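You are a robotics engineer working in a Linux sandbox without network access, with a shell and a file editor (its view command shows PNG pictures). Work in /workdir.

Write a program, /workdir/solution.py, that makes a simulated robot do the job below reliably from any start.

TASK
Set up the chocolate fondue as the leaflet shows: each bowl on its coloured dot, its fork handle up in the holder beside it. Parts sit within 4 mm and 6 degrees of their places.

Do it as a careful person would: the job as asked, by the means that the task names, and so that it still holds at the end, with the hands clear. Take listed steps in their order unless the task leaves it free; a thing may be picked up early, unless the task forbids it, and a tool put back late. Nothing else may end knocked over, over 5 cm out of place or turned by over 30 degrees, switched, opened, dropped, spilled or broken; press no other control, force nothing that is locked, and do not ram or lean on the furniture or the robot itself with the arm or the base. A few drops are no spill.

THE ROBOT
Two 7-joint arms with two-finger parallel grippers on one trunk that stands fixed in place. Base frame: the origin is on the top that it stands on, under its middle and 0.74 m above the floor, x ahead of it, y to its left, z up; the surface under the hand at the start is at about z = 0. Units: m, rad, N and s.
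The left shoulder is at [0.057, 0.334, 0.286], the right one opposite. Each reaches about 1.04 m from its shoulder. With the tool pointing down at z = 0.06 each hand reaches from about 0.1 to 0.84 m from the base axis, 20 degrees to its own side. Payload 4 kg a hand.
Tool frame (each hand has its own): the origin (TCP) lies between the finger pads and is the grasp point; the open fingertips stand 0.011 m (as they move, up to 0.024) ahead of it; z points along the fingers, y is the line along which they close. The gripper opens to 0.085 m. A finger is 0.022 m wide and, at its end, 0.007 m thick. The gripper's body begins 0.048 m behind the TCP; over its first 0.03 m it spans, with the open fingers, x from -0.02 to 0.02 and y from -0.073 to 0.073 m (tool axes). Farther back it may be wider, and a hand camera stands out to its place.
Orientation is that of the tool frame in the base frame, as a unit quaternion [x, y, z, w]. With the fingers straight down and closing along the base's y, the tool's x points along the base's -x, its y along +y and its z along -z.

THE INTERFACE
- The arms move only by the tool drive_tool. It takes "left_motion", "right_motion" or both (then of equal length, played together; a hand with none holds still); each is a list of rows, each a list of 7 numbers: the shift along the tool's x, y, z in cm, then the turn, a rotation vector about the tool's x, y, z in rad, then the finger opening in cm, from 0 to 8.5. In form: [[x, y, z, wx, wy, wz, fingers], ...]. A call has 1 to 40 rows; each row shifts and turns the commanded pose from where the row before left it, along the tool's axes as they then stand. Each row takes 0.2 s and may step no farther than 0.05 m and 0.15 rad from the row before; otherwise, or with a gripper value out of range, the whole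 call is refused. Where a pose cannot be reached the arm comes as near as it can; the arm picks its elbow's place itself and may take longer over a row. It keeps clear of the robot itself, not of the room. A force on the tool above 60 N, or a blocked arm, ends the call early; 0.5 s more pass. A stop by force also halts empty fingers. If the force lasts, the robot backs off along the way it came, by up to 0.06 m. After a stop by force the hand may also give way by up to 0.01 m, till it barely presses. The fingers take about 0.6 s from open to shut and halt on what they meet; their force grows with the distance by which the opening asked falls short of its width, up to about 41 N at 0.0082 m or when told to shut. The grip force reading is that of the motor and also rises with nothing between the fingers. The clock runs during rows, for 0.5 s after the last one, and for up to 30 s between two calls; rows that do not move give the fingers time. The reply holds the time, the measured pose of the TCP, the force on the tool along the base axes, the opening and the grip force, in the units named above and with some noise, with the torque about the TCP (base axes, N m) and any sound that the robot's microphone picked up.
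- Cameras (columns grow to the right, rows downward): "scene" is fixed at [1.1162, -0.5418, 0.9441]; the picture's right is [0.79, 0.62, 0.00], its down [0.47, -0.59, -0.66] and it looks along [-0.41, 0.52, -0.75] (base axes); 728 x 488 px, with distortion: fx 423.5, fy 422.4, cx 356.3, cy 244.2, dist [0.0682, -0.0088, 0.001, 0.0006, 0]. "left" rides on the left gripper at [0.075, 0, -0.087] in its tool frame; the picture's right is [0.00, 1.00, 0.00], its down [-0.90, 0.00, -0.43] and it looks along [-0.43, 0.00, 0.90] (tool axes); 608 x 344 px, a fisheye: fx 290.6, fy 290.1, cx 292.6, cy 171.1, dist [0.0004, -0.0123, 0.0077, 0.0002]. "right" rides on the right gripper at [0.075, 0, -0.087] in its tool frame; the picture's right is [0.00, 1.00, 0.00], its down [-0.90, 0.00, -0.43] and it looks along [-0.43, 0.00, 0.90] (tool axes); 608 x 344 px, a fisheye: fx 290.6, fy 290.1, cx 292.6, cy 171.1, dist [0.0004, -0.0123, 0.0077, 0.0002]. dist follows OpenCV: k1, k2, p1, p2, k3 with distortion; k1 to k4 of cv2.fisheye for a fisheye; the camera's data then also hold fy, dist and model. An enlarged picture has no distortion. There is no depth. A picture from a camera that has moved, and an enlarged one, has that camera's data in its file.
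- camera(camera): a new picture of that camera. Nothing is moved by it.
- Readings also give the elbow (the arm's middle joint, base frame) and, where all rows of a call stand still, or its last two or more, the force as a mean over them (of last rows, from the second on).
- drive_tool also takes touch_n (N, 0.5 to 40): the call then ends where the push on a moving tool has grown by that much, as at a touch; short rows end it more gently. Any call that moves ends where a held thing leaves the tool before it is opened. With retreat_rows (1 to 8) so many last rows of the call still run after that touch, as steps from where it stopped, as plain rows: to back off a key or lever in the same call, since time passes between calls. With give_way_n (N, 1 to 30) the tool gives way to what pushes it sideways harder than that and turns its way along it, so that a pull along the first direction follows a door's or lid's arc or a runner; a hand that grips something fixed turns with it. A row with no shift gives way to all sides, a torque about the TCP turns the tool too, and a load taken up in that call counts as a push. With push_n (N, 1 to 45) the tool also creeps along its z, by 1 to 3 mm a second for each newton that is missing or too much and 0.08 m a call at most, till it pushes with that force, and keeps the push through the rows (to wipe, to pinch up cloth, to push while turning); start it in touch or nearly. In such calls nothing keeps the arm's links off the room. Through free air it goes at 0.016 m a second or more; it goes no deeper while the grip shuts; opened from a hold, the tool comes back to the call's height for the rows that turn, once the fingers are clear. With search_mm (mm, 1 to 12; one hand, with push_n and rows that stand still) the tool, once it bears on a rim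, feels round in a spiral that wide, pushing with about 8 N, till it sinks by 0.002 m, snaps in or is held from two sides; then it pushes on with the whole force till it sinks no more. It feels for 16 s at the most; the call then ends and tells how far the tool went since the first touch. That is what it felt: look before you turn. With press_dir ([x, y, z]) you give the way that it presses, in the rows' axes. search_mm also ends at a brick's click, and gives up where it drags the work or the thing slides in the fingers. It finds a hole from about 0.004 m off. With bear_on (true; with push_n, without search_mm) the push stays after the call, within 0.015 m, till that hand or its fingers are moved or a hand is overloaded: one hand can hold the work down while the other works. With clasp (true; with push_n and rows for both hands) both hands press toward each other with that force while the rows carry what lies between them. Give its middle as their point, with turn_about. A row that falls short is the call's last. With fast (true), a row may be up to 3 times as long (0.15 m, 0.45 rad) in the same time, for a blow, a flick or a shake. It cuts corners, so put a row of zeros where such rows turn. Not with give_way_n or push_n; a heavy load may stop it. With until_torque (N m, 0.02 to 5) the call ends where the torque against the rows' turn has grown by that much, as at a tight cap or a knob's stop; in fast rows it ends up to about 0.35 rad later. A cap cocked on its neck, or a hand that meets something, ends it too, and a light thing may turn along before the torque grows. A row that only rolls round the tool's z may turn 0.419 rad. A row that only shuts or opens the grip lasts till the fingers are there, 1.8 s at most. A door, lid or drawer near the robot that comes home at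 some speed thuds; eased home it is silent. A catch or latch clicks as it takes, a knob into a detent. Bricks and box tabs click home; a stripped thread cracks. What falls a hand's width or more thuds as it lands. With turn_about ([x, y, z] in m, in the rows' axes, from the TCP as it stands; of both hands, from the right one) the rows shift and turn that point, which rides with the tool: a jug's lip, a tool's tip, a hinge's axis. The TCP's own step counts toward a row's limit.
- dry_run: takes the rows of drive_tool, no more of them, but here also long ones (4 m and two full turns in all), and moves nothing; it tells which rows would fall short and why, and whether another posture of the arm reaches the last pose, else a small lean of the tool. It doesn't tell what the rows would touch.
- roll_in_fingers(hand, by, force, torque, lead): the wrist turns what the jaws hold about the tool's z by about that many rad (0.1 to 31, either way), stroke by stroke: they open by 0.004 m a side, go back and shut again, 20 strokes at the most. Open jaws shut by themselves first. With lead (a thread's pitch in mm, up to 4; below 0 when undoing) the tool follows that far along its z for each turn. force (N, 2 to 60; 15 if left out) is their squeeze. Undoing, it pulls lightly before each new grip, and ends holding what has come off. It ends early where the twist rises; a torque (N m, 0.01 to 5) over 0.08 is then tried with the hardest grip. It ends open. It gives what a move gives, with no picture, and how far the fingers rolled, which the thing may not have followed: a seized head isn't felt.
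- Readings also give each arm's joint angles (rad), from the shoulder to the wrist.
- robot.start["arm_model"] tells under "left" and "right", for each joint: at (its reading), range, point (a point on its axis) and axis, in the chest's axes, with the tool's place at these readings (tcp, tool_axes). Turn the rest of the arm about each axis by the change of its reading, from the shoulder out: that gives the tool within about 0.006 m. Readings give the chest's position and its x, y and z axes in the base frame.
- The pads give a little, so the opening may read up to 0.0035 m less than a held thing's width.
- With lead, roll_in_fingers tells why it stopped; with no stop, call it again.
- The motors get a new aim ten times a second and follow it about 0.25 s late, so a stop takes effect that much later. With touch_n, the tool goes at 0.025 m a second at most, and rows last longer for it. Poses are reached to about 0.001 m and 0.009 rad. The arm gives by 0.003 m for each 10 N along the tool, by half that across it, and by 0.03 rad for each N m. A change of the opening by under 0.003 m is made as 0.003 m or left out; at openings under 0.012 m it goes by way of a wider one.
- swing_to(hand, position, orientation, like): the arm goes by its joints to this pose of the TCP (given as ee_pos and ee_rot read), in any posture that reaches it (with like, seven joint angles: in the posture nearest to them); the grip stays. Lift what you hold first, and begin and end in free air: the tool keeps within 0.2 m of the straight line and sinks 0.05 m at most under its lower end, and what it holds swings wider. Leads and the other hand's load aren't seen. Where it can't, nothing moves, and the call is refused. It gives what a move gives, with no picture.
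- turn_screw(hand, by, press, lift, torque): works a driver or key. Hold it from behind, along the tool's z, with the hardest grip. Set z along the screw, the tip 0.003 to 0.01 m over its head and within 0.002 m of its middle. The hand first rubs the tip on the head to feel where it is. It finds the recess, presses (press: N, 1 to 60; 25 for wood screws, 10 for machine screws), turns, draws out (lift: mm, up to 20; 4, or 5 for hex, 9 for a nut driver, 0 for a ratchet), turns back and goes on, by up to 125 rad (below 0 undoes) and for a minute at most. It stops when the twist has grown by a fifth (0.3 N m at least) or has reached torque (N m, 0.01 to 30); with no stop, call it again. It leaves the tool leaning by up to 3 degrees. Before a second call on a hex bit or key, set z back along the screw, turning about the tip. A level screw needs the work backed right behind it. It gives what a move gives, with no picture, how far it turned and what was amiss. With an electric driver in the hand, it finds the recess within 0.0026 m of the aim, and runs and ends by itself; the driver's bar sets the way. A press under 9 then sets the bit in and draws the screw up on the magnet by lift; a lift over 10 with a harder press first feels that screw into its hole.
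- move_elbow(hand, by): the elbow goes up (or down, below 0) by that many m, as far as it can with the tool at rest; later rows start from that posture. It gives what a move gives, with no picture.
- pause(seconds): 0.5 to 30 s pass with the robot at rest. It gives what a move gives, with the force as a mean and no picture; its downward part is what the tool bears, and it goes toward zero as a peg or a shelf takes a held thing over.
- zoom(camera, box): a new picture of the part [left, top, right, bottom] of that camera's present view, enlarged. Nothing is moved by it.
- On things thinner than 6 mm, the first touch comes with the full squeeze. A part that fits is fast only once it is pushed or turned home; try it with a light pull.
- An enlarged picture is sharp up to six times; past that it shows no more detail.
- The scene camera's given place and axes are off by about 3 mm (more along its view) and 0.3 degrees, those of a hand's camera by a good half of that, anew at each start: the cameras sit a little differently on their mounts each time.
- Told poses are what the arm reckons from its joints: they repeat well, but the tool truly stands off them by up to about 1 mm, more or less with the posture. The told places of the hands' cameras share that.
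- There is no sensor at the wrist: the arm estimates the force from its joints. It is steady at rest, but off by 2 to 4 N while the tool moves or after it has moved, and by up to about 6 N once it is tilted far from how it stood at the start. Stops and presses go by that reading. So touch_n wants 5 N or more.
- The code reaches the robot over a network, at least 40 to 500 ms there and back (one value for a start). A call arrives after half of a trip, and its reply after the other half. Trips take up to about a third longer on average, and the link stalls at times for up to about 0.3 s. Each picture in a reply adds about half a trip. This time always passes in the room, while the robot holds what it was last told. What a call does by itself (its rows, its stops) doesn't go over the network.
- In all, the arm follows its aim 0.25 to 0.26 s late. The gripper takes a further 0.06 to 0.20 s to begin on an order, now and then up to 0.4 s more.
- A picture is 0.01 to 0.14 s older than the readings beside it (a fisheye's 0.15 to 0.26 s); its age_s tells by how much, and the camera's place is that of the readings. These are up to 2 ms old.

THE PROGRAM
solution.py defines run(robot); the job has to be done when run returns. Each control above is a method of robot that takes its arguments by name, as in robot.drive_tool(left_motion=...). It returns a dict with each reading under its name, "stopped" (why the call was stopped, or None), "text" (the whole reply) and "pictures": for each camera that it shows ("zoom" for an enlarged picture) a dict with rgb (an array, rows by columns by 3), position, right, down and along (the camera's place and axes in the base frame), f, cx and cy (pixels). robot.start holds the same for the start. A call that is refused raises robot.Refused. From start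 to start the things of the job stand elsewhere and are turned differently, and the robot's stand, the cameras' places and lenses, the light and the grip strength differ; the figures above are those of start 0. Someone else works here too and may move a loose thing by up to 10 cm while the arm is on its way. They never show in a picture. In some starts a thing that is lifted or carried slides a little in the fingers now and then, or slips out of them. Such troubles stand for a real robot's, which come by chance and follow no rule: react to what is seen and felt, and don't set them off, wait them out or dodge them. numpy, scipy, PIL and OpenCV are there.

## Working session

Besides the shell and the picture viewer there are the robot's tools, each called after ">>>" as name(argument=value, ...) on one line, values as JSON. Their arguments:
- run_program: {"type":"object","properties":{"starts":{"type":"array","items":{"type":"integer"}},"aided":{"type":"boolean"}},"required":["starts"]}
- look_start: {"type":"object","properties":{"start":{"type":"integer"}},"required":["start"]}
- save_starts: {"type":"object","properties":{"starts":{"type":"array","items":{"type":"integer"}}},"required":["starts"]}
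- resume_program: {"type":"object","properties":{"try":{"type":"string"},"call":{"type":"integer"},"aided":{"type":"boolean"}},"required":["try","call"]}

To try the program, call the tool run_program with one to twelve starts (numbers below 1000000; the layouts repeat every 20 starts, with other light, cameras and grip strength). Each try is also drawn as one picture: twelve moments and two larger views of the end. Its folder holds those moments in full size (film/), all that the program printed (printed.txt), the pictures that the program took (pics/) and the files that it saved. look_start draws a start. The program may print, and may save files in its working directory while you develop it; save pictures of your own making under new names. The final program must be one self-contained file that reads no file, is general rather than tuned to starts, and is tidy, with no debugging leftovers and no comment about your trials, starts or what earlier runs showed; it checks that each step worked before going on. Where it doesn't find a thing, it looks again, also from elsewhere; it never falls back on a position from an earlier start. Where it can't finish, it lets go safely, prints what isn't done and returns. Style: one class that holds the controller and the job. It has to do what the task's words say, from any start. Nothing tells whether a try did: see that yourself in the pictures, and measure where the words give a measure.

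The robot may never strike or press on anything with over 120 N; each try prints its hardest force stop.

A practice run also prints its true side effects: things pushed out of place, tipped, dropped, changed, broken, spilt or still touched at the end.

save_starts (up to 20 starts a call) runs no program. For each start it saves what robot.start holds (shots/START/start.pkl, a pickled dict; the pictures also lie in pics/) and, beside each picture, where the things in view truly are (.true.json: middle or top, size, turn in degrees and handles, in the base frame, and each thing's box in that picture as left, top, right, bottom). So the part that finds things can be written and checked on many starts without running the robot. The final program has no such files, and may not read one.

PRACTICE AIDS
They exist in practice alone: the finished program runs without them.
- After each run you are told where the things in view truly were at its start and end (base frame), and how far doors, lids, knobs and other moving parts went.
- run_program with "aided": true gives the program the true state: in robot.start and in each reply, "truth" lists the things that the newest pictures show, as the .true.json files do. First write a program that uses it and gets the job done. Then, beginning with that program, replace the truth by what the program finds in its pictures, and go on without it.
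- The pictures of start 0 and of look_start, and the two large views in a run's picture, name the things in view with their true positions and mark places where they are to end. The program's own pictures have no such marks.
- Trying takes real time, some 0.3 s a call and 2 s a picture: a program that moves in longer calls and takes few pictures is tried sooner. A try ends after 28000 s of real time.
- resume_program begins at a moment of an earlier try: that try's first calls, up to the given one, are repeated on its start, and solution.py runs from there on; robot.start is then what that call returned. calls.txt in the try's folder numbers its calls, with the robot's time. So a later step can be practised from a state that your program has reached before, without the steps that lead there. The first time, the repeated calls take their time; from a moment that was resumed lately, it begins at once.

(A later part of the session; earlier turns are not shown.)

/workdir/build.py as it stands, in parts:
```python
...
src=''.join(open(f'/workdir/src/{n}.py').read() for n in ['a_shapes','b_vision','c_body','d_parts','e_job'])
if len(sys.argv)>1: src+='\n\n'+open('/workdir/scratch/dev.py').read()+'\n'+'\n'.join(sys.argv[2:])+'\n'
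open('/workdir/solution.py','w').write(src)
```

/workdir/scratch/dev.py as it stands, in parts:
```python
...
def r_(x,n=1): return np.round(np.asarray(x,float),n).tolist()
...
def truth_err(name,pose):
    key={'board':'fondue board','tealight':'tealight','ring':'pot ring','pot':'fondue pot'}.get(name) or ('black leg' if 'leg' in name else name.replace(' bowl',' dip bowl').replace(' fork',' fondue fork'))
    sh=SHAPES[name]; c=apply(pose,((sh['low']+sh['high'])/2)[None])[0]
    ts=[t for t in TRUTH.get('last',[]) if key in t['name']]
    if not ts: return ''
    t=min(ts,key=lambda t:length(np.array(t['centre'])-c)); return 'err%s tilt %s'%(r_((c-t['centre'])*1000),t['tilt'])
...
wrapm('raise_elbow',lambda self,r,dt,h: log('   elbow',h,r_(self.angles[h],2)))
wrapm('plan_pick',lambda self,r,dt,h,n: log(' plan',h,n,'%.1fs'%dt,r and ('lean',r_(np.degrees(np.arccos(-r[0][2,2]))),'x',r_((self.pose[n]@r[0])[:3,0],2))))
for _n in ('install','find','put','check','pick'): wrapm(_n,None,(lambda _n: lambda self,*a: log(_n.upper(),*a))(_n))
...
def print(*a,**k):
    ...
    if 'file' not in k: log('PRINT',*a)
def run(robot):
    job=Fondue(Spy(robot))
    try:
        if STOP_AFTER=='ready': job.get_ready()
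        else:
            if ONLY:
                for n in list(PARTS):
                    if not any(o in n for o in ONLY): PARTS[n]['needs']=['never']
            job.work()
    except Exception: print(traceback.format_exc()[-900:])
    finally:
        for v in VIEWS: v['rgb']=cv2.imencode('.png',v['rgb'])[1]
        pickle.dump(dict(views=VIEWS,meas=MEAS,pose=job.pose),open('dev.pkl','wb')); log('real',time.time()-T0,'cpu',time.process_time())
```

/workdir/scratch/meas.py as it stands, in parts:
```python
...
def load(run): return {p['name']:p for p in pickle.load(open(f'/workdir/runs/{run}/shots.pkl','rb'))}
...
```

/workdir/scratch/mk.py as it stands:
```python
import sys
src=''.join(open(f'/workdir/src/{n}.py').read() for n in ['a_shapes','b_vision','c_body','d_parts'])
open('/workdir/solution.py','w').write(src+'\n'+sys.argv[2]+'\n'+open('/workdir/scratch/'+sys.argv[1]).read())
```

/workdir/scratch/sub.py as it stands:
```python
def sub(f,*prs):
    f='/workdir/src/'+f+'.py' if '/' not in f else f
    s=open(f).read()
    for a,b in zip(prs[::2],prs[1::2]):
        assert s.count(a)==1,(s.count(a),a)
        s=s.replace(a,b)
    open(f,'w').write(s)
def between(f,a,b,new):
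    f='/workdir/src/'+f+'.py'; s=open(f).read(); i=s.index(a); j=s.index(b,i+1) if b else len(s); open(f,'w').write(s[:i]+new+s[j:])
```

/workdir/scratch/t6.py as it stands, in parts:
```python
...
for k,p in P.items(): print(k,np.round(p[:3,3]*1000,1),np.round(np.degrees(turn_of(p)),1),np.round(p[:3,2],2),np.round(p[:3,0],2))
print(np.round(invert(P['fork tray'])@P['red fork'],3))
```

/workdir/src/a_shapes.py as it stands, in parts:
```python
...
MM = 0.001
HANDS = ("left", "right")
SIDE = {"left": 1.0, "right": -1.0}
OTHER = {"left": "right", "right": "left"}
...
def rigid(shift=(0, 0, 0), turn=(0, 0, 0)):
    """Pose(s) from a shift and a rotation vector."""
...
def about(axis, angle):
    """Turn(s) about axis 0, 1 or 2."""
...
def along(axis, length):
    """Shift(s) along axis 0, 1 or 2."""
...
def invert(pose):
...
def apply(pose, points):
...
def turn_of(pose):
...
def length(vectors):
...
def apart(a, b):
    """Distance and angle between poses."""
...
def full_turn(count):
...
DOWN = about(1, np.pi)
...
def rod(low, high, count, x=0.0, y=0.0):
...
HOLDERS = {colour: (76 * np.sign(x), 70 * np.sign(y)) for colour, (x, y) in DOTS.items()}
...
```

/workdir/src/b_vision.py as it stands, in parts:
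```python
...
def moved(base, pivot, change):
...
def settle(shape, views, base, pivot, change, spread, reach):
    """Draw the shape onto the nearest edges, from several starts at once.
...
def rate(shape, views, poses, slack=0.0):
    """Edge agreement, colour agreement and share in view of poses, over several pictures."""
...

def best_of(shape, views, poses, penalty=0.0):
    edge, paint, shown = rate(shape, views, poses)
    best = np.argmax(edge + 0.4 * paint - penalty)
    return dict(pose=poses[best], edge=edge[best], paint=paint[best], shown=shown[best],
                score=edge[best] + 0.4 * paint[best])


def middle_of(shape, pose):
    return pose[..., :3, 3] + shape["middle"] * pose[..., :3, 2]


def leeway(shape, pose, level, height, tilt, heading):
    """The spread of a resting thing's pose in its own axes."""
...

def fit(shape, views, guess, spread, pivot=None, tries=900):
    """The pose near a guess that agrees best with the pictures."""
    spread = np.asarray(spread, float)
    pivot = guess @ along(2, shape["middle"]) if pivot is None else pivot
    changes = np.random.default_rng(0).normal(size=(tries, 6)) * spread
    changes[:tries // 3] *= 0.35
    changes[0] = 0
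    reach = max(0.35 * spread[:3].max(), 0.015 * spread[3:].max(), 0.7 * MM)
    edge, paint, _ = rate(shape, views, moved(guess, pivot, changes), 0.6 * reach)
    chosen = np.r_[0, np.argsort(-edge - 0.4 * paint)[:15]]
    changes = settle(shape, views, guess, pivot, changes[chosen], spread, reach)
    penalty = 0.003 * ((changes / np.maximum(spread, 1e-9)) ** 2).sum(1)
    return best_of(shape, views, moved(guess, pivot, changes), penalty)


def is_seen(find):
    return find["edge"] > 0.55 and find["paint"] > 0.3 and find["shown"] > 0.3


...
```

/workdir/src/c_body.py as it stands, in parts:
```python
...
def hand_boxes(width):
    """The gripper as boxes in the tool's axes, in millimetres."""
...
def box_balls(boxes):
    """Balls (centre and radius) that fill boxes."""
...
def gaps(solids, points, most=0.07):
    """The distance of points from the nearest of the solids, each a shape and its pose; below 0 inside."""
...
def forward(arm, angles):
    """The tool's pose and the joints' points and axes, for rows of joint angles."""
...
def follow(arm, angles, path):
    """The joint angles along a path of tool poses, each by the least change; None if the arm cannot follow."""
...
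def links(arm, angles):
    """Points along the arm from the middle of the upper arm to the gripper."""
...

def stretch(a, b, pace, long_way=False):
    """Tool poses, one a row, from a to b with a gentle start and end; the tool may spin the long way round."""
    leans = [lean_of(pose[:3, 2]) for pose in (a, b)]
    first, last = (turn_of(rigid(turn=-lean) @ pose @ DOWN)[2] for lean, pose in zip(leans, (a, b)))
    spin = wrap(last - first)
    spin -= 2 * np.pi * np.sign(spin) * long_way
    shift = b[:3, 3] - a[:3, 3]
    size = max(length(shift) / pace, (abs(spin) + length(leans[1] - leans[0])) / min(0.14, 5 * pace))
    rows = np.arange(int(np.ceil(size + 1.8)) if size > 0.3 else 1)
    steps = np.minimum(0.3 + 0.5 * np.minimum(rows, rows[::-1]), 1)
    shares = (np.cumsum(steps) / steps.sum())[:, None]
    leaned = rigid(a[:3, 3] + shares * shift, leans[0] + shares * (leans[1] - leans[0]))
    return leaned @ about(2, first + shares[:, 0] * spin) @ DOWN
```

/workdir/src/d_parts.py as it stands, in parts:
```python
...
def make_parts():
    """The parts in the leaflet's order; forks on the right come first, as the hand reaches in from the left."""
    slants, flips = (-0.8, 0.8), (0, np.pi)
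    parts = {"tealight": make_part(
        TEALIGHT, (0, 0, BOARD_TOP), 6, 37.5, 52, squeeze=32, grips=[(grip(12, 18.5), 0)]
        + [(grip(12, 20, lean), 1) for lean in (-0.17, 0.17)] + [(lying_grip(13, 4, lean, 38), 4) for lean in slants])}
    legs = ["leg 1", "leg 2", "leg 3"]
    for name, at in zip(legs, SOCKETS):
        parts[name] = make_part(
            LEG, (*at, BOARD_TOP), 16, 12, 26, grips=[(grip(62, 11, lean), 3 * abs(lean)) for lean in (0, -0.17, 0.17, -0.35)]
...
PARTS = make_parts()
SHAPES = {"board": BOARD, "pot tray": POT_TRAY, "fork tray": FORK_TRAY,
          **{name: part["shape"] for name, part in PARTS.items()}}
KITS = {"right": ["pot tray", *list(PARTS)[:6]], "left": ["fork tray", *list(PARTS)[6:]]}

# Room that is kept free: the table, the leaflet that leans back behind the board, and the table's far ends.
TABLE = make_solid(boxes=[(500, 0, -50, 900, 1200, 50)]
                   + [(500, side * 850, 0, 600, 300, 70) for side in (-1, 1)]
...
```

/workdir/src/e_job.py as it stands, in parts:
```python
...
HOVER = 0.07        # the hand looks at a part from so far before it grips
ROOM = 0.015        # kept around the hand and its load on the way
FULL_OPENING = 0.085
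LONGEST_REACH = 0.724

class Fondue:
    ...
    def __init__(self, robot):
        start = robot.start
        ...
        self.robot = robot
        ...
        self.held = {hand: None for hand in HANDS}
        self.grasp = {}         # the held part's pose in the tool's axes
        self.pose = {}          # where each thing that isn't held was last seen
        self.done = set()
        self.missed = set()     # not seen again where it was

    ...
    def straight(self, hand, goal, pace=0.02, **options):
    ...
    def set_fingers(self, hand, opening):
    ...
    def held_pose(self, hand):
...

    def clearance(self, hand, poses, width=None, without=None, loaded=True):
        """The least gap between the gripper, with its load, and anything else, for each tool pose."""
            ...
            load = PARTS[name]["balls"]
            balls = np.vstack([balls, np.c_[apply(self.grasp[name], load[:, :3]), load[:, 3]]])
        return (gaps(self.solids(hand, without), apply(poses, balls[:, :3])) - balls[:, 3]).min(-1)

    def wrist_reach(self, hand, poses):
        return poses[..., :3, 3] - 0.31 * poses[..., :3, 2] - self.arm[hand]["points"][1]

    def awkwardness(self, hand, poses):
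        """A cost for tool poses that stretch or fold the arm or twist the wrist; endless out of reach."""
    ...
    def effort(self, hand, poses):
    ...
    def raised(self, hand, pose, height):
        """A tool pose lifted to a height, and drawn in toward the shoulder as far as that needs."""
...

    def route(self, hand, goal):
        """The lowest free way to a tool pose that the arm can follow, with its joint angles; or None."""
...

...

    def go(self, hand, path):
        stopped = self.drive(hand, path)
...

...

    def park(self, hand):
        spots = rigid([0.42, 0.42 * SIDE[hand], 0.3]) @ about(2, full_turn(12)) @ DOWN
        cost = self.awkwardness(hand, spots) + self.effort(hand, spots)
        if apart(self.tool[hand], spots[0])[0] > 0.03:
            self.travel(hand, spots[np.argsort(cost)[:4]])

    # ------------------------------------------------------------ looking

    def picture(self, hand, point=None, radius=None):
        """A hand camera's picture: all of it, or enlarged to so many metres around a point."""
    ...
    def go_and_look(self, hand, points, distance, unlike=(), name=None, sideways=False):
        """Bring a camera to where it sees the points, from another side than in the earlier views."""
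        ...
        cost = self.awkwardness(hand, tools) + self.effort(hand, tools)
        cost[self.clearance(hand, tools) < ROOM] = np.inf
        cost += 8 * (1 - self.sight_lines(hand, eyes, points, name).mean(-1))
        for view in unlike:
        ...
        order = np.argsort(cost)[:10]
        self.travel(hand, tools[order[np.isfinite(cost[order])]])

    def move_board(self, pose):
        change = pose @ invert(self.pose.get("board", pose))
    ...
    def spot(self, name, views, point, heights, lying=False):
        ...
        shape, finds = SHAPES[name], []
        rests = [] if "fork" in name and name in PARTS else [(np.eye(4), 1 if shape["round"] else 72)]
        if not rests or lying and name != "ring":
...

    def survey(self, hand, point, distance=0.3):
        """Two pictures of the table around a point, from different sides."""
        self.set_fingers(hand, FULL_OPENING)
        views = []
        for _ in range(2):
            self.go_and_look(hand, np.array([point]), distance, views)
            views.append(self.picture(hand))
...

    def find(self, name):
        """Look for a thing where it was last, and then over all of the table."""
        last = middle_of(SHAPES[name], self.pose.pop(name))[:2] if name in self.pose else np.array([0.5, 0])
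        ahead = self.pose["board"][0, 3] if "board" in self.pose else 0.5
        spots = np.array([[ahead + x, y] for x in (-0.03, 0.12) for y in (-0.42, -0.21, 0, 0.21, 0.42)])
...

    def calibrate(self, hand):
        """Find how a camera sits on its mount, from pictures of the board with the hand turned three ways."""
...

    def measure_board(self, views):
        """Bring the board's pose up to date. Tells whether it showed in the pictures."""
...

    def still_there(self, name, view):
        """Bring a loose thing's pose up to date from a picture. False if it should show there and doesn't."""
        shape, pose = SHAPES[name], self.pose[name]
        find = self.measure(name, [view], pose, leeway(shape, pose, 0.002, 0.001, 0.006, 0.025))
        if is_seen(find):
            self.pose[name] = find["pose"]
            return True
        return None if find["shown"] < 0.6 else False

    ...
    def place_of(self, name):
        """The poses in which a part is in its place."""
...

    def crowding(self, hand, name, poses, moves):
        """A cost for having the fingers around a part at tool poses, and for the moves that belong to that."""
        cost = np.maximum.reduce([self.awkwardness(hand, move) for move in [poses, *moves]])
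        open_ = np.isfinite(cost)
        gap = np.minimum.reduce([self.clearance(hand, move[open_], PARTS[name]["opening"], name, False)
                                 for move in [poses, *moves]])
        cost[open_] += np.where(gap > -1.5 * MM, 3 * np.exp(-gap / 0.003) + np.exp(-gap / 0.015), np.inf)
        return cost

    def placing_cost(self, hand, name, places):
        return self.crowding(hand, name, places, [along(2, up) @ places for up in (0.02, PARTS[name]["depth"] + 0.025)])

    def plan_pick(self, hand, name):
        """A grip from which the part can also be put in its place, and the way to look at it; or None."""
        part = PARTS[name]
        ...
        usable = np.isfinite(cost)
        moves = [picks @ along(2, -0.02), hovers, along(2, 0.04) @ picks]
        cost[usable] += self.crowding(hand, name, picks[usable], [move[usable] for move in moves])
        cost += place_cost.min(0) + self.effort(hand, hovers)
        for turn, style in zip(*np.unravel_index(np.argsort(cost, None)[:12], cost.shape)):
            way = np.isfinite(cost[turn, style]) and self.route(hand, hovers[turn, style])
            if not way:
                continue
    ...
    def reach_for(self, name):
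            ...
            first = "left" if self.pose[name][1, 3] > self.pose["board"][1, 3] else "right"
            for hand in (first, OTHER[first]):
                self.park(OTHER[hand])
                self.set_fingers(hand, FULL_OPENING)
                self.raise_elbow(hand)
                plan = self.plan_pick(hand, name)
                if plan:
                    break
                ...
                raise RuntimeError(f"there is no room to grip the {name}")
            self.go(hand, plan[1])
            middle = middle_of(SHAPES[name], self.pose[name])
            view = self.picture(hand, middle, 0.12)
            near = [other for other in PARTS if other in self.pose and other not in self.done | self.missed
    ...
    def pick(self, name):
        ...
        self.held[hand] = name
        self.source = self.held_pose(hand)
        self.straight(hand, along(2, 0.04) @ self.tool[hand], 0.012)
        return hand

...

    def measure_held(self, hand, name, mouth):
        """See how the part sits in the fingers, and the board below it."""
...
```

```bash
cd /workdir; cp -r src scratch/src_008; python3 - <<'EOF'
import sys; sys.path.insert(0,'scratch')
from sub import *
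between('b_vision','def fit(shape','def is_seen','''def fit(shape, views, guess, spread, pivot=None):
    """The pose near a guess that agrees best with the pictures: a coarse round, then a fine one about the best."""
    spread = np.asarray(spread, float)
    pivot = guess @ along(2, shape["middle"]) if pivot is None else pivot
    random, best = np.random.default_rng(0), np.zeros(6)
    for size in (spread, np.minimum(spread, [0.002] * 3 + [0.04] * 3)):
        reach = max(0.3 * size[:3].max(), 0.015 * size[3:].max(), 0.7 * MM)
        tries = 4000 if reach > 2 * MM else 600
        changes = random.normal(size=(tries, 6)) * size * np.where(np.arange(tries) < tries / 3, 0.35, 1)[:, None]
        changes = best + changes
        edge, paint, _ = rate(shape, views, moved(guess, pivot, changes), 0.6 * reach)
        starts = np.vstack([best, changes[np.argsort(-edge - 0.4 * paint)[:13]]])
        changes = np.vstack([best, settle(shape, views, guess, pivot, starts, spread, reach)])
        edge, paint, shown = rate(shape, views, moved(guess, pivot, changes))
        score = edge + 0.4 * paint - 0.003 * ((changes / np.maximum(spread, 1e-9)) ** 2).sum(1)
        top = 1 + np.argmax(score[1:])
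        best = changes[top]
    return dict(pose=moved(guess, pivot, best), edge=edge[top], paint=paint[top], shown=shown[top], score=score[top])


''')
between('b_vision','def best_of','def middle_of','')
sub('d_parts','"""The parts in the leaflet\'s order; forks on the right come first, as the hand reaches in from the left."""','"""The parts in the leaflet\'s order."""',
'''SHAPES = {"board"''','''FORKS = [colour + " fork" for colour in HOLDERS]
SHAPES = {"board"''',
'''
# Room that is kept free''','''
# A fork has play in its holder. Set against the far wall from foot to mouth, it stays upright when let go.
FORK_REST = rigid([2.8 * MM, 0, 0], [0, 0.012, 0])

# Room that is kept free''')

sub('e_job','''ROOM = 0.015        # kept around the hand and its load on the way
''','''ROOM = 0.015        # kept around the hand and its load on the way
SAG = 0.02          # kept under the load besides, since it may slide in the fingers
''',
'''        self.grasp = {}         # the held part's pose in the tool's axes
''','''        self.grasp = {}         # the held part's pose in the tool's axes
        self.source = {}        # where it was taken from
''',
'''            balls = np.vstack([balls, np.c_[apply(self.grasp[name], load[:, :3]), load[:, 3]]])
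        return (gaps(self.solids(hand, without), apply(poses, balls[:, :3])) - balls[:, 3]).min(-1)
''','''            balls = np.vstack([balls, np.c_[apply(self.grasp[name], load[:, :3]), load[:, 3]]])
        return (gaps(self.solids(hand, without), apply(poses, balls[:, :3])) - balls[:, 3]).min(-1)
''')
between('e_job','    def clearance(','    def wrist_reach','''    def clearance(self, hand, poses, width=None, without=None):
        """The least gap between the gripper and anything else, for each tool pose."""
        balls = box_balls(hand_boxes(self.width[hand] if width is None else width) * MM)
        return (gaps(self.solids(hand, without), apply(poses, balls[:, :3])) - balls[:, 3]).min(-1)

    def way_gaps(self, hand, poses):
        """The same for the gripper together with its load, also if that should sag."""
        least, name = self.clearance(hand, poses), self.held[hand]
        for sag in (0, SAG) if name else ():
            balls = PARTS[name]["balls"]
            centres = apply(along(2, -sag) @ poses @ self.grasp[name], balls[:, :3])
            least = np.minimum(least, (gaps(self.solids(hand), centres) - balls[:, 3]).min(-1) + sag / 2)
        return least

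''')
between('e_job','    def route(','    def go(self','''    def route(self, hand, goal, room=ROOM):
        """The lowest free way to a tool pose that the arm can follow, with its joint angles; or None.

        Near its ends, a way needs no more room than there is at those ends.
        """
        start, arm, solids = self.tool[hand], self.arm[hand], self.solids(hand)
        pace = 0.03 if self.held[hand] else 0.045
        heights = max(start[2, 3], goal[2, 3]) + np.array([0, 0.03, 0.06, 0.1, 0.15, 0.21, 0.28])
        ways = [[start, goal]] + [[start, self.raised(hand, start, z), self.raised(hand, goal, z), goal]
                                  for z in heights[heights < 0.5]]
        for corners, long_way in itertools.product(ways, (False, True)):
            legs = [(a, b, long_way and index == (len(corners) - 1) // 2)
                    for index, (a, b) in enumerate(zip(corners, corners[1:])) if max(apart(a, b)) > 1e-6]
            path, fine = (np.concatenate([start[None]] + [stretch(a, b, step, way) for a, b, way in legs])
                          for step in (pace, 0.015))
            trail = follow(arm, self.angles[hand], path)
            if trail is None:
                continue
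            gap = gaps(solids, links(arm, trail)[1]).min(1)
            if gap.min() < min(0.042 + room, gap[0] - 0.002):
                continue
            gap = self.way_gaps(hand, fine)
            gone = np.r_[0, np.cumsum(np.dot([1, 0.1], apart(fine[:-1], fine[1:])))]
            ends = np.minimum(gap[0] + 6 * room * gone, gap[-1] + 6 * room * (gone[-1] - gone))
            if (gap > np.minimum(room, ends) - 0.002).all():
                return path, trail[-1]
        return None

    def travel(self, hand, goals, detour=True):
        """Go to the first of some tool poses to which there is a way. Tells which one it was."""
        for room in (ROOM, ROOM / 3):
            for index, goal in enumerate(goals):
                way = self.route(hand, goal, room)
                if way:
                    self.go(hand, way[0])
                    return index
            self.raise_elbow(hand)
        if not detour or not len(goals):
            raise RuntimeError(f"the {hand} arm finds no free way")
        self.park(OTHER[hand])
        self.park(hand)
        return self.travel(hand, goals, False)

''')
between('e_job','    def park(','    # ------------------------------------------------------------ looking','''    def park(self, hand):
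        """Bring a hand out of the way, with its elbow up."""
        spots = rigid([0.42, 0.42 * SIDE[hand], 0.3]) @ about(2, full_turn(12)) @ DOWN
        cost = self.awkwardness(hand, spots) + self.effort(hand, spots)
        if apart(self.tool[hand], spots[0])[0] > 0.03:
            self.travel(hand, spots[np.argsort(cost)[:6]], False)
            self.raise_elbow(hand)

''')
sub('e_job','''        cost[self.clearance(hand, tools) < ROOM] = np.inf
''','''        cost[self.clearance(hand, tools, FULL_OPENING) < ROOM] = np.inf
''','''        self.travel(hand, tools[order[np.isfinite(cost[order])]])
''','''        self.travel(hand, tools[order[np.isfinite(cost[order])]])
        self.set_fingers(hand, FULL_OPENING)
''','''        self.set_fingers(hand, FULL_OPENING)
        views = []
        for _ in range(2):
            self.go_and_look(hand, np.array([point])''','''        views = []
        for _ in range(2):
            self.go_and_look(hand, np.array([point])''',
'''rests = [] if "fork" in name and name in PARTS else''','''rests = [] if name in FORKS else''',
'''        last = middle_of(SHAPES[name], self.pose.pop(name))[:2] if name in self.pose else np.array([0.5, 0])
''','''        last = middle_of(SHAPES[name], self.pose[name])[:2] if name in self.pose else np.array([0.5, 0])
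''')
between('e_job','    def measure_board(','    def still_there','''    def locate(self, name, views, guess, spread, wide, pivot=None):
        """Fit a thing within a spread of a guess; or within a wide one, if it fits clearly better there."""
        near = self.measure(name, views, guess, spread, pivot)
        far = self.measure(name, views, guess, wide, pivot) if near["edge"] < 0.75 else near
        if far["score"] > near["score"] + 0.06:
            return self.measure(name, views, far["pose"], spread, pivot)
        return near

    def measure_board(self, views):
        """Bring the board's pose up to date. Tells whether it showed in the pictures."""
        spread = np.array([0.002, 0.002, 0.001, 0.002, 0.002, 0.008])
        find = self.locate("board", views, self.pose["board"], spread, spread * [12, 12, 1, 1, 1, 8])
        if find["edge"] > 0.42:
            self.move_board(find["pose"])
        return find["edge"] > 0.42

''')
between('e_job','    def crowding(','    def plan_pick','''    def crowding(self, hand, name, poses, moves):
        """A cost for having the fingers around a part at tool poses, and for the moves that belong to that."""
        cost = np.maximum.reduce([self.awkwardness(hand, move) for move in [poses, *moves]])
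        open_ = np.isfinite(cost)
        gap = np.minimum.reduce([self.clearance(hand, move[open_], PARTS[name]["opening"], name)
                                 for move in [poses, *moves]])
        cost[open_] += np.where(gap > -1.5 * MM, 3 * np.exp(-gap / 0.003) + np.exp(-gap / 0.015), np.inf)
        return cost

    def placing_cost(self, hand, name, places):
        ups = [along(2, up) @ places for up in (0.02, PARTS[name]["depth"] + SAG + 0.01)]
        return self.crowding(hand, name, places, [*ups, drawn_back(places)])

''')
sub('e_job','''        moves = [picks @ along(2, -0.02), hovers, along(2, 0.04) @ picks]
        cost[usable] += self.crowding(hand, name, picks[usable], [move[usable] for move in moves])
''','''        moves = [picks @ along(2, -0.02), hovers, along(2, LIFT) @ picks]
        cost[usable] += self.crowding(hand, name, picks[usable], [move[usable] for move in moves])
        cost[usable] += np.where(self.clearance(hand, hovers[usable], FULL_OPENING) > 0.004, 0, np.inf)
''','''            way = np.isfinite(cost[turn, style]) and self.route(hand, hovers[turn, style])
''','''            way = np.isfinite(cost[turn, style]) and self.route(hand, hovers[turn, style], room)
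''','def plan_pick(self, hand, name):','def plan_pick(self, hand, name, room):',
'''            for hand in (first, OTHER[first]):
                self.park(OTHER[hand])
                self.set_fingers(hand, FULL_OPENING)
                self.raise_elbow(hand)
                plan = self.plan_pick(hand, name)
''','''            for hand, room in itertools.product((first, OTHER[first]), (ROOM, ROOM / 3)):
                self.park(OTHER[hand])
                if room < ROOM:
                    self.park(hand)
                self.raise_elbow(hand)
                plan = self.plan_pick(hand, name, room)
''','''            self.go(hand, plan[1])
''','''            self.go(hand, plan[1])
            self.set_fingers(hand, FULL_OPENING)
''','''        self.source = self.held_pose(hand)
        self.straight(hand, along(2, 0.04) @ self.tool[hand], 0.012)
''','''        self.source[name] = self.held_pose(hand)
        self.straight(hand, along(2, LIFT) @ self.tool[hand], 0.012)
''','''ROOM = 0.015 ''','''LIFT = 0.055        # and lifts it straight up by so much
ROOM = 0.015 ''')
sub('c_body','''def stretch(''','''def drawn_back(poses):
    """Where a tool goes after letting go: back along its fingers if it is level, else up."""
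    level = poses[..., 2:3, 2:3] > -0.5
    return np.where(level, poses @ along(2, -0.045), along(2, 0.045) @ poses)


def stretch(''')
between('e_job','    def measure_held(','def run(robot)','''    def watch(self, hand, name, points, views):
        """Add a close picture of some points of a part, from a new side."""
        tall = name in FORKS or name == self.held[OTHER[hand]]
        self.go_and_look(hand, points, 0.27 if tall else 0.2, views, name, tall)
        views.append(self.picture(hand, points.mean(0), 0.12 if tall else 0.1))

    def measure_held(self, hand, name, mouth, from_outside):
        """See how the part sits in the fingers, and the board below it. Tells whether both showed."""
        shape, pose, views = SHAPES[name], self.held_pose(hand), []
        foot = apply(invert(self.mount[hand]), self.grasp[name][None, :3, 3])[0]
        if from_outside or foot[1] > 0.25 * foot[2]:
            height = min(shape["high"][2], 0.1) / MM
            points = np.vstack([apply(pose, rod(0, height, 5) * MM), [mouth] * 2, mouth - [0, 0, 0.01]])
            for _ in range(2):
                self.watch(OTHER[hand], name, points, views)
            spread = np.array([0.003, 0.002, 0.002, 0.03, 0.04, 0.015])
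        else:
            views.append(self.picture(hand, pose[:3, 3], 0.07 + shape["high"][0]))
            spread = np.array([0.002, 0.0007, 0.002, 0.012, 0.03, 0.012 if name != "ring" else 0.04])
        wide = np.maximum(spread, [0.01, 0.001, 0.012, 0.03, 0.15, 0.03])
        find = self.locate(name, views, pose, spread, wide, self.tool[hand] @ along(2, 0.015))
        if find["edge"] > 0.52:
            self.grasp[name] = invert(self.tool[hand]) @ find["pose"]
        if not self.measure_board(views):
            self.find("board")
            return False
        return find["edge"] > 0.52

    def carry(self, hand, name):
        """Bring the part over its place. Tells by which of its turns it goes in."""
        above = along(2, PARTS[name]["depth"] + SAG + 0.008)
        places = self.place_of(name) @ invert(self.grasp[name])
        cost = self.placing_cost(hand, name, places) + self.effort(hand, above @ places)
        order = np.argsort(cost)[:8]
        order = order[np.isfinite(cost[order])]
        return order[self.travel(hand, above @ places[order])]

    def lower(self, hand, goal, heights, force):
        """Go down to some heights over a tool pose, one after the other, until something is touched."""
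        return any(self.straight(hand, along(2, height) @ goal, 0.003, touch_n=force) for height in heights)

    def put(self, hand, name):
        """Set the held part into its place and let go."""
        depth, unseen, failures, turn = PARTS[name]["depth"], 0, 0, self.carry(hand, name)
        for _ in range(9):
            expected = self.place_of(name)[turn] @ invert(self.grasp[name])
            mouth = self.place_of(name)[turn][:3, 3] + [0, 0, depth]
            if not self.measure_held(hand, name, mouth, unseen % 2):
                unseen += 1
                turn = self.carry(hand, name)
                continue
            place, grasp = self.place_of(name)[turn], invert(self.grasp[name])
            distance, angle = apart(expected, place @ grasp)
            if distance > 0.008 or angle > 0.1:
                turn = self.carry(hand, name)
                continue
            force, seated = 8 + 2 * failures, (place @ grasp)[2, 3]
            stopped = self.lower(hand, place @ grasp, depth + np.array([0.014, 0.008, 0.004]), force)
            if name in FORKS and not stopped:
                stopped = self.lower(hand, place @ grasp, [0.008], force)
                place = place @ about(2, np.pi * (grasp[0, 2] < 0)) @ FORK_REST @ about(2, np.pi * (grasp[0, 2] < 0))
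                stopped = stopped or self.lower(hand, place @ grasp, [0.004], force)
            if not stopped:
                self.lower(hand, place @ grasp, [-0.005], force)
            if self.tool[hand][2, 3] < seated + min(0.45 * depth, 0.004):
                self.let_go(hand)
                return
            failures += 1
            self.straight(hand, along(2, seated + depth + SAG - self.tool[hand][2, 3]) @ self.tool[hand], 0.01)
        raise RuntimeError(f"the {name} doesn't go into its place")

    def let_go(self, hand):
        """Open the fingers as far as what is between them needs, and draw them back."""
        name, opening = self.held[hand], min(max(self.opening[hand], self.width[hand] + 0.006), FULL_OPENING)
        if name:
            self.pose[name], self.held[hand] = self.held_pose(hand), None
            opening = PARTS[name]["opening"] + 0.012 * (self.tool[hand][2, 2] > -0.5)
        self.set_fingers(hand, opening)
        self.straight(hand, drawn_back(self.tool[hand]), 0.012)

    def is_placed(self, name):
        off = invert(self.place_of(name)) @ self.pose[name]
        off = off[np.argmin(length(turn_of(off)))]
        if name in FORKS:
            return length(apply(off, rod(45, 45, 1) * MM)[0] - [0, 0, 0.045]) < 0.006 and off[2, 2] > np.cos(0.105)
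        return length(off[:3, 3]) < 0.0035 and off[2, 2] > np.cos(0.07)

    def check(self, hand, name):
        """Look from two or three sides whether a part stands in its place."""
        shape, views = SHAPES[name], []
        for count in (1, 2, 3):
            pose = self.pose[name]
            self.watch(hand, name, apply(pose, shape["edges"][::8, :3]), views)
            if count == 1:
                continue
            self.measure_board(views)
            pivot = pose @ along(2, PARTS[name]["depth"])
            spread, wide = leeway(shape, pose, 0.002, 0.002, 0.03, 0.03), leeway(shape, pose, 0.007, 0.004, 0.12, 0.3)
            find = self.locate(name, views, pose, spread, wide, pivot)
            if is_seen(find):
                self.pose[name] = find["pose"]
                if self.is_placed(name):
                    return
        if not is_seen(find):
            self.missed.add(name)
        raise RuntimeError(f"the {name} doesn't stand in its place")

    # ------------------------------------------------------------ the job

    def recover(self):
        """Put down what is held where it was taken from, and draw the hands out of the work."""
        for hand in HANDS:
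            name = self.held[hand]
            if name:
                back = self.source[name] @ invert(self.grasp[name])
                self.travel(hand, [along(2, LIFT) @ back])
                self.lower(hand, back, [-0.01], 8)
            if name or self.clearance(hand, self.tool[hand][None])[0] < 0.004:
                self.let_go(hand)

    def attempt(self, what, step, times):
        """Try a step until it works. Tells whether it did."""
        for _ in range(times):
            try:
                self.recover()
                step()
                return True
            except (RuntimeError, self.robot.Refused) as trouble:
                print(f"{what}: {trouble}")
        return False

    def get_ready(self):
        self.find("board")
        for hand in ("left", "right"):
            self.park(OTHER[hand])
            self.raise_elbow(hand)
            self.calibrate(hand)
            point = self.pose["board"][:3, 3] + [0.07, 0.33 * SIDE[hand], 0.02]
            views = self.survey(hand, point)
            for name in KITS[hand]:
                self.spot(name, views, point, (0.0,) if name not in PARTS else (0.017,) if name in FORKS else (0.005,))

    def install(self, name):
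        """Bring a part to its place, unless it seems to be there already, and check it."""
        if name in self.pose and name not in self.missed and self.is_placed(name):
            hand = "left" if self.pose[name][1, 3] > self.pose["board"][1, 3] else "right"
            self.park(OTHER[hand])
        else:
            hand = self.pick(name)
            self.put(hand, name)
        self.check(hand, name)
        self.done.add(name)

    def install_all(self):
        """Install the parts in their order. The forks begin on the right, as the hand reaches in from the left."""
        forks = sorted(FORKS, key=lambda name: self.place_of(name)[0, 1, 3])
        for name in [name for name in PARTS if name not in FORKS] + forks:
            if name not in self.done and self.done.issuperset(PARTS[name]["needs"]):
                self.attempt(name, lambda: self.install(name), 5)

    def review(self):
        """Look over the board once more, and count as undone what has left its place since."""
        self.park("left")
        views = self.survey("right", self.pose["board"][:3, 3] + [0, 0, 0.06], 0.38)
        self.measure_board(views)
        for name in self.done.intersection(list(PARTS)[5:]):
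            if False in [self.still_there(name, view, False) for view in views]:
                self.done.remove(name)

    def clear(self, hand):
        """Take a hand out of the work; what it could not put back is set down where it is."""
        if self.held[hand]:
            self.lower(hand, self.tool[hand], [-self.tool[hand][2, 3]], 8)
            self.let_go(hand)
        self.park(hand)

    def work(self):
        if self.attempt("getting ready", self.get_ready, 3):
            self.install_all()
            self.attempt("looking it over", self.review, 2)
            self.install_all()
        for hand in HANDS:
            try:
                self.clear(hand)
            except (RuntimeError, self.robot.Refused) as trouble:
                print(f"clearing the {hand} hand: {trouble}")
        undone = [name for name in PARTS if name not in self.done]
        print("Not done: " + ", ".join(undone) if undone else "The fondue is set up.")


''')
sub('e_job','''    def still_there(self, name, view):
        """Bring a loose thing's pose up to date from a picture. False if it should show there and doesn't."""
''','''    def still_there(self, name, view, update=True):
        """Whether a picture shows a thing where it is thought to be, or None if it can't tell."""
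''','''            self.pose[name] = find["pose"]
            return True
        return None if''','''            self.pose[name] = find["pose"] if update else pose
            return True
        return None if''')
sub('/workdir/scratch/dev.py','lambda self,r,dt,h,n: log(\' plan\'','lambda self,r,dt,h,n,room: log(\' plan\'')
EOF
cat > scratch/kin.py <<'EOF'
"""kinematic dry harness: python3 kin.py START [v]"""
import sys,json,pickle,time
exec(''.join(open(f'/workdir/src/{n}.py').read() for n in ['a_shapes','b_vision','c_body','d_parts','e_job']))
def layout(n):
    T=json.load(open(f'/workdir/shots/{n}/pics/000_scene.true.json'))['things']; P={}; k=0
    for t in T:
        nm=t['name']; c=np.array(t['centre']); yaw=np.radians(t['yaw']-90); z=t['foot_top_z'][0]
        if 'board' in nm: P['board']=rigid([*c[:2],0],[0,0,yaw])
        elif 'leg' in nm: k+=1; P[f'leg {k}']=rigid([*c[:2],z]); ly=yaw
        elif 'tealight' in nm: P['tealight']=rigid([*c[:2],z])
        elif 'ring' in nm: P['ring']=rigid([*c[:2],z],[0,0,yaw])@along(0,0.0073)
        elif 'fondue pot' in nm: P['pot']=rigid([*c[:2],z])
        elif 'bowl' in nm: P[nm.split()[0]+' bowl']=rigid([*c[:2],z])
        elif 'fork' in nm: P[nm.split()[0]+' fork']=rigid(c,[0,0,yaw])@about(1,np.pi/2)@along(2,-0.0855); fy=yaw
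    P['pot tray']=rigid([*np.mean([P[f'leg {i}'][:2,3] for i in (1,2,3)],0),0],[0,0,ly])@rigid([-.0775,-.059,0])
    P['fork tray']=rigid([*np.mean([P[f][:2,3] for f in FORKS],0),0],[0,0,fy])@rigid([.088,.066,0])
    return P
class R:
    class Refused(Exception): pass
class Kin(Fondue):
    def __init__(s,n,verbose=False):
        r=R(); r.start=pickle.load(open(f'/workdir/shots/{n}/start.pkl','rb')); super().__init__(r); s.true=layout(n); s.rows=0; s.v=verbose; s.notes=[]; s.carried={}
        for h in HANDS: s.tool[h]=forward(s.arm[h],s.angles[h][None])[0][0]
    def log(s,*a):
        if s.v: print(*a)
    def drive(s,hand,path,**o):
        name=s.held[hand]; stop=None
        if name and o.get('touch_n'):
            floor=(s.place_of(name)[0] if length((path[-1]@s.grasp[name])[:2,3]-s.place_of(name)[0][:2,3])<.01 else s.source[name])[2,3]
            low=(path@s.grasp[name])[:,2,3]<floor
            if low.any(): i=np.argmax(low); path=path[:i+1].copy(); path[-1,2,3]+=floor-(path[-1]@s.grasp[name])[2,3]; stop='touch'
        tr=follow(s.arm[hand],s.angles[hand],path); s.rows+=len(path)+3
        if tr is None: s.notes.append(f'CANNOT FOLLOW {hand} {name} {np.round(path[-1][:3,3],3)} {np.round(s.angles[hand],2)}'); tr=[s.angles[hand]]
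        s.angles[hand]=tr[-1]; s.tool[hand]=path[-1]
        s.width[hand]=s.opening[hand] if not name else PARTS[name]['width']
        if s.gripping and s.opening[hand]==PARTS[s.gripping]['squeeze']: s.width[hand]=PARTS[s.gripping]['width']
        if name: s.true[name]=s.held_pose(hand); s.carried[name]=max(s.carried.get(name,0),(path@s.grasp[name])[:,2,3].max())
        if len(path)>8: s.log('   drive',hand,len(path),np.round(path[-1][:3,3],3),np.round(tr[-1],1))
        return stop
    gripping=None
    def pick(s,name):
        s.gripping=name; s.log('PICK',name)
        try: return super().pick(name)
        finally: s.gripping=None
    def raise_elbow(s,hand):
        if abs(s.angles[hand][2])<=.5: return
        arm=s.arm[hand]; q=s.angles[hand].copy()
        for _ in range(150):
            tool,pts,ax=(p[0] for p in forward(arm,q[None])); J=np.c_[np.cross(ax,tool[:3,3]-pts),.3*ax]; n=np.linalg.svd(J.T)[2][-1]
            dz=sum(n[j]*np.cross(ax[j],pts[3]-pts[j])[2] for j in range(3))
            if abs(dz)<.01: break
            t=follow(arm,q+.02*np.sign(dz)*n,s.tool[hand][None])
            if t is None: break
            q=t[-1]
        s.angles[hand]=q; s.rows+=10; s.log('   elbow',hand,np.round(q,1))
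    def picture(s,hand,point=None,radius=None): return dict(hand=hand,pose=s.tool[hand]@s.mount[hand])
    def measure(s,name,views,guess,spread,pivot=None): return dict(pose=s.true[name],edge=.9,paint=.9,shown=.9,score=1.3)
    def spot(s,name,views,point,heights,lying=False):
        if abs(middle_of(SHAPES[name],s.true[name])-point)[:2].max()>.22: return False
        if name=='board': s.move_board(s.true[name])
        s.pose[name]=s.true[name]; s.missed.discard(name); return True
    def route(s,hand,goal,room=ROOM):
        r=super().route(hand,goal,room)
        if r and room<ROOM: s.notes.append(f'tight {hand} {s.held[hand]} {s.gripping}')
        return r
    def travel(s,hand,goals,detour=True):
        if not detour and not (len(goals) and abs(goals[0][2,3]-.3)<1e-6): s.notes.append(f'detour {hand} {s.held[hand]}')
        return super().travel(hand,goals,detour)
    def put(s,hand,name):
        s.log('PUT',hand,name); s.hands=getattr(s,'hands','')+hand[0]; super().put(hand,name)
def fit_mount(views,boards): return boards[0],np.eye(4)
def one(n,v=False):
    import io,contextlib
    t=time.time(); k=Kin(n,v); out=io.StringIO()
    with contextlib.redirect_stdout(sys.stdout if v else out): k.work()
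    return f"{n} board {np.round(k.true['board'][:2,3],2)} {k.hands} sim {k.rows*.2:.0f}s cpu {time.time()-t:.0f}s top {[int(z*1000) for z in k.carried.values()]} {out.getvalue().strip()[-400:]!r} {k.notes[:8]}"
if __name__=='__main__':
    if len(sys.argv)>1: print(one(int(sys.argv[1]),len(sys.argv)>2))
    else:
        from multiprocessing import Pool
        for r in Pool().imap(one,[n for n in range(20) if n not in (3,8)]): print(r,flush=True)
EOF
nproc; export OMP_NUM_THREADS=1 OPENBLAS_NUM_THREADS=1; time python3 scratch/kin.py 0 v | tail -150
```

```text
2
   drive left 15 [ 0.55  -0.007  0.24 ] [ 0.4  0.8 -0.6  1.   0.4  1.5 -0.2]
   drive left 15 [ 0.55  -0.007  0.13 ] [ 0.5  0.8 -0.2  1.2  0.2  1.1 -1.8]
   drive left 9 [0.579 0.252 0.205] [ 0.4  0.6 -0.   1.6  0.5  1.  -1.7]
   drive left 11 [0.631 0.389 0.211] [-0.3  0.8 -0.2  1.  -0.1  1.4 -1.2]
   elbow right [-0.8  0.2 -0.6  1.7  0.1  1.3  1.7]
   drive right 14 [ 0.55  -0.007  0.13 ] [ 0.3  0.9 -0.7  1.2  0.6  1.2  1.3]
   drive right 15 [ 0.55  -0.007  0.24 ] [ 0.4  0.7 -0.3  1.   0.2  1.4 -0.1]
   drive right 15 [ 0.55  -0.007  0.13 ] [ 0.6  0.8  0.1  1.2 -0.1  1.1 -1.7]
   drive right 9 [ 0.579 -0.266  0.205] [ 0.6  0.5  0.3  1.6  0.3  1.  -1.6]
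   drive right 11 [ 0.632 -0.402  0.211] [-0.2  0.8  0.1  1.  -0.3  1.5 -1. ]
PICK tealight
   drive right 10 [ 0.614 -0.4    0.106] [-0.1  0.8  0.1  1.4 -0.   1.  -0.6]
PUT right tealight
   drive right 18 [ 0.55  -0.007  0.082] [ 0.6  0.9  0.1  1.3 -0.1  1.  -1.5]
   drive right 23 [0.552 0.004 0.137] [ 0.6  1.  -0.3  0.8  0.4  1.6  0.6]
PICK leg 1
   drive right 12 [ 0.743 -0.32   0.147] [-0.2  1.  -0.4  0.8  0.2  1.3  1. ]
PUT right leg 1
   drive right 16 [ 0.494 -0.013  0.135] [ 0.3  0.7 -0.4  1.6  0.2  0.8  0.3]
   drive right 9 [ 0.494 -0.013  0.091] [ 0.3  0.7 -0.4  1.6  0.3  0.7  0.3]
   drive right 12 [0.493 0.    0.175] [ 0.6  0.8 -0.4  1.1  0.5  1.5  0.7]
PICK leg 2
   drive right 12 [ 0.742 -0.273  0.147] [-0.1  1.  -0.4  0.8  0.2  1.3  0.9]
PUT right leg 2
   drive right 12 [ 0.58  -0.055  0.135] [ 0.2  0.8 -0.4  1.4  0.2  0.9  0.5]
   drive right 9 [ 0.58  -0.055  0.091] [ 0.2  0.8 -0.4  1.4  0.2  0.8  0.5]
   drive right 12 [ 0.579 -0.042  0.175] [ 0.5  0.9 -0.4  0.9  0.5  1.5  0.9]
PICK leg 3
   drive right 11 [ 0.74  -0.226  0.147] [-0.1  1.  -0.4  0.8  0.2  1.3  0.8]
PUT right leg 3
   drive right 20 [0.573 0.041 0.135] [ 0.4  0.8 -0.3  1.2  0.2  1.   0.1]
   drive right 9 [0.573 0.041 0.091] [ 0.4  0.9 -0.3  1.3  0.3  0.9  0.1]
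   drive right 16 [0.584 0.035 0.175] [ 0.5  1.  -0.1  0.7 -0.2  1.6 -1.2]
PICK ring
   drive right 11 [ 0.616 -0.308  0.1  ] [ 0.1  0.8  0.   1.4 -0.   1.  -0.6]
PUT right ring
   drive right 18 [ 0.525 -0.044  0.158] [ 0.6  0.7  0.   1.4 -0.   1.1 -1.1]
PICK pot
   drive right 14 [ 0.678 -0.408  0.137] [-0.1  0.9  0.2  1.  -0.1  1.2 -1.1]
PUT right pot
   drive right 22 [ 0.514 -0.032  0.192] [ 0.6  0.6  0.1  1.3 -0.   1.2 -1.5]
   drive right 13 [ 0.514 -0.032  0.136] [ 0.6  0.7  0.1  1.4 -0.   1.  -1.5]
   drive right 21 [ 0.546 -0.027  0.233] [ 0.3  0.7 -0.5  1.1  0.3  1.4  0.6]
PICK green bowl
   drive right 13 [ 0.42 -0.42  0.3 ] [-0.6  0.2 -0.5  1.7  0.1  1.3  1.7]
   drive left 11 [0.689 0.358 0.108] [-0.1  0.9 -0.1  1.   0.1  1.2 -1.6]
PUT left green bowl
   drive left 35 [ 0.518 -0.122  0.084] [ 0.5  1.1 -0.7  1.   0.6  1.3  0.2]
   drive left 15 [ 0.506 -0.126  0.154] [ 0.6  1.  -0.8  1.1  1.   1.4  1.4]
PICK red bowl
   elbow left [ 0.9  0.8 -0.1  1.1  0.4  1.1  1.7]
   drive left 25 [0.735 0.426 0.107] [-0.2  1.   0.1  0.8 -0.3  1.2  1.4]
PUT left red bowl
   drive left 34 [ 0.598 -0.114  0.084] [ 0.6  1.1 -0.   0.8 -0.1  1.2  1.2]
   drive left 22 [ 0.587 -0.121  0.154] [ 0.8  1.  -0.   0.8  0.3  1.2  1.9]
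PICK yellow bowl
   drive left 23 [0.65  0.429 0.108] [-0.1  0.9  0.1  1.2 -0.1  1.1  2. ]
PUT left yellow bowl
   drive left 22 [0.502 0.102 0.084] [ 0.5  0.7  0.   1.6 -0.   0.8  1.6]
   drive left 15 [0.513 0.094 0.154] [ 0.7  0.8  0.4  1.1 -0.2  1.5  0.4]
PICK blue bowl
   drive left 10 [0.597 0.372 0.108] [ 0.1  0.7  0.2  1.5 -0.2  1.   1.3]
PUT left blue bowl
   drive left 12 [0.582 0.108 0.084] [ 0.5  0.8  0.3  1.4 -0.2  1.   0.8]
   drive left 15 [0.594 0.112 0.154] [ 0.5  1.   0.5  0.9 -0.5  1.6 -0.4]
PICK green fork
   elbow left [ 0.4  1.   0.2  0.9 -0.3  1.6 -0.6]
   drive left 10 [0.71  0.192 0.108] [ 0.4  1.1  0.3  0.8  0.   1.4 -0.1]
PUT left green fork
   drive left 17 [0.42 0.42 0.3 ] [ 0.   0.2  0.3  1.7 -0.1  1.3  0.3]
   drive left 35 [ 0.478 -0.064  0.249] [ 0.1  0.9 -0.2  2.  -1.8  1.4  2.9]
   drive right 22 [ 0.517 -0.114  0.277] [ 0.2  0.6 -0.2  1.1 -0.2  1.5 -1. ]
   drive right 13 [ 0.471 -0.131  0.277] [ 0.3  0.3  0.   1.7 -0.3  1.1 -1.9]
   drive left 16 [ 0.478 -0.064  0.184] [ 0.1  0.9 -0.2  2.  -1.8  1.4  2.9]
   drive right 10 [ 0.42 -0.42  0.3 ] [-0.1  0.2  0.2  1.7 -0.   1.3 -1.3]
green fork: the left arm finds no free way
green fork: the left arm finds no free way
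green fork: the left arm finds no free way
green fork: the left arm finds no free way
green fork: the left arm finds no free way
PICK red fork
red fork: the left arm finds no free way
PICK red fork
red fork: the left arm finds no free way
PICK red fork
red fork: the left arm finds no free way
PICK red fork
red fork: the left arm finds no free way
PICK red fork
red fork: the left arm finds no free way
PICK yellow fork
yellow fork: the left arm finds no free way
PICK yellow fork
yellow fork: the left arm finds no free way
PICK yellow fork
yellow fork: the left arm finds no free way
PICK yellow fork
yellow fork: the left arm finds no free way
PICK yellow fork
yellow fork: the left arm finds no free way
PICK blue fork
blue fork: the left arm finds no free way
PICK blue fork
blue fork: the left arm finds no free way
PICK blue fork
blue fork: the left arm finds no free way
PICK blue fork
blue fork: the left arm finds no free way
PICK blue fork
blue fork: the left arm finds no free way
looking it over: the left arm finds no free way
looking it over: the left arm finds no free way
green fork: the left arm finds no free way
green fork: the left arm finds no free way
green fork: the left arm finds no free way
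green fork: the left arm finds no free way
green fork: the left arm finds no free way
PICK red fork
red fork: the left arm finds no free way
PICK red fork
red fork: the left arm finds no free way
PICK red fork
red fork: the left arm finds no free way
PICK red fork
red fork: the left arm finds no free way
PICK red fork
red fork: the left arm finds no free way
PICK yellow fork
yellow fork: the left arm finds no free way
PICK yellow fork
yellow fork: the left arm finds no free way
PICK yellow fork
yellow fork: the left arm finds no free way
PICK yellow fork
yellow fork: the left arm finds no free way
PICK yellow fork
yellow fork: the left arm finds no free way
PICK blue fork
blue fork: the left arm finds no free way
PICK blue fork
blue fork: the left arm finds no free way
PICK blue fork
blue fork: the left arm finds no free way
PICK blue fork
blue fork: the left arm finds no free way
PICK blue fork
blue fork: the left arm finds no free way
clearing the left hand: the left arm finds no free way
Not done: green fork, red fork, yellow fork, blue fork
0 board [ 0.55 -0.01] rrrrrrlllll sim 432s cpu 42s top [60, 61, 61, 91, 133, 130, 160, 159, 90, 60, 341] '' ['detour left green fork', 'CANNOT FOLLOW left green fork [ 0.478 -0.064  0.235] [ 0.07  0.9  -0.19  2.   -1.79  1.36  2.93]', 'CANNOT FOLLOW left green fork [ 0.478 -0.064  0.229] [ 0.07  0.9  -0.19  2.   -1.79  1.36  2.93]', 'CANNOT FOLLOW left green fork [ 0.478 -0.064  0.225] [ 0.07  0.9  -0.19  2.   -1.79  1.36  2.93]', 'CANNOT FOLLOW left green fork [ 0.478 -0.064  0.184] [ 0.07  0.9  -0.19  2.   -1.79  1.36  2.93]', 'CANNOT FOLLOW left green fork [ 0.477 -0.068  0.18 ] [ 0.07  0.9  -0.19  2.   -1.79  1.36  2.93]', 'CANNOT FOLLOW left green fork [ 0.477 -0.068  0.176] [ 0.07  0.9  -0.19  2.   -1.79  1.36  2.93]', 'CANNOT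 FOLLOW left None [ 0.477 -0.068  0.176] [ 0.07  0.9  -0.19  2.   -1.79  1.36  2.93]']
real	0m42.297s
user	0m40.537s
sys	0m0.436s
```

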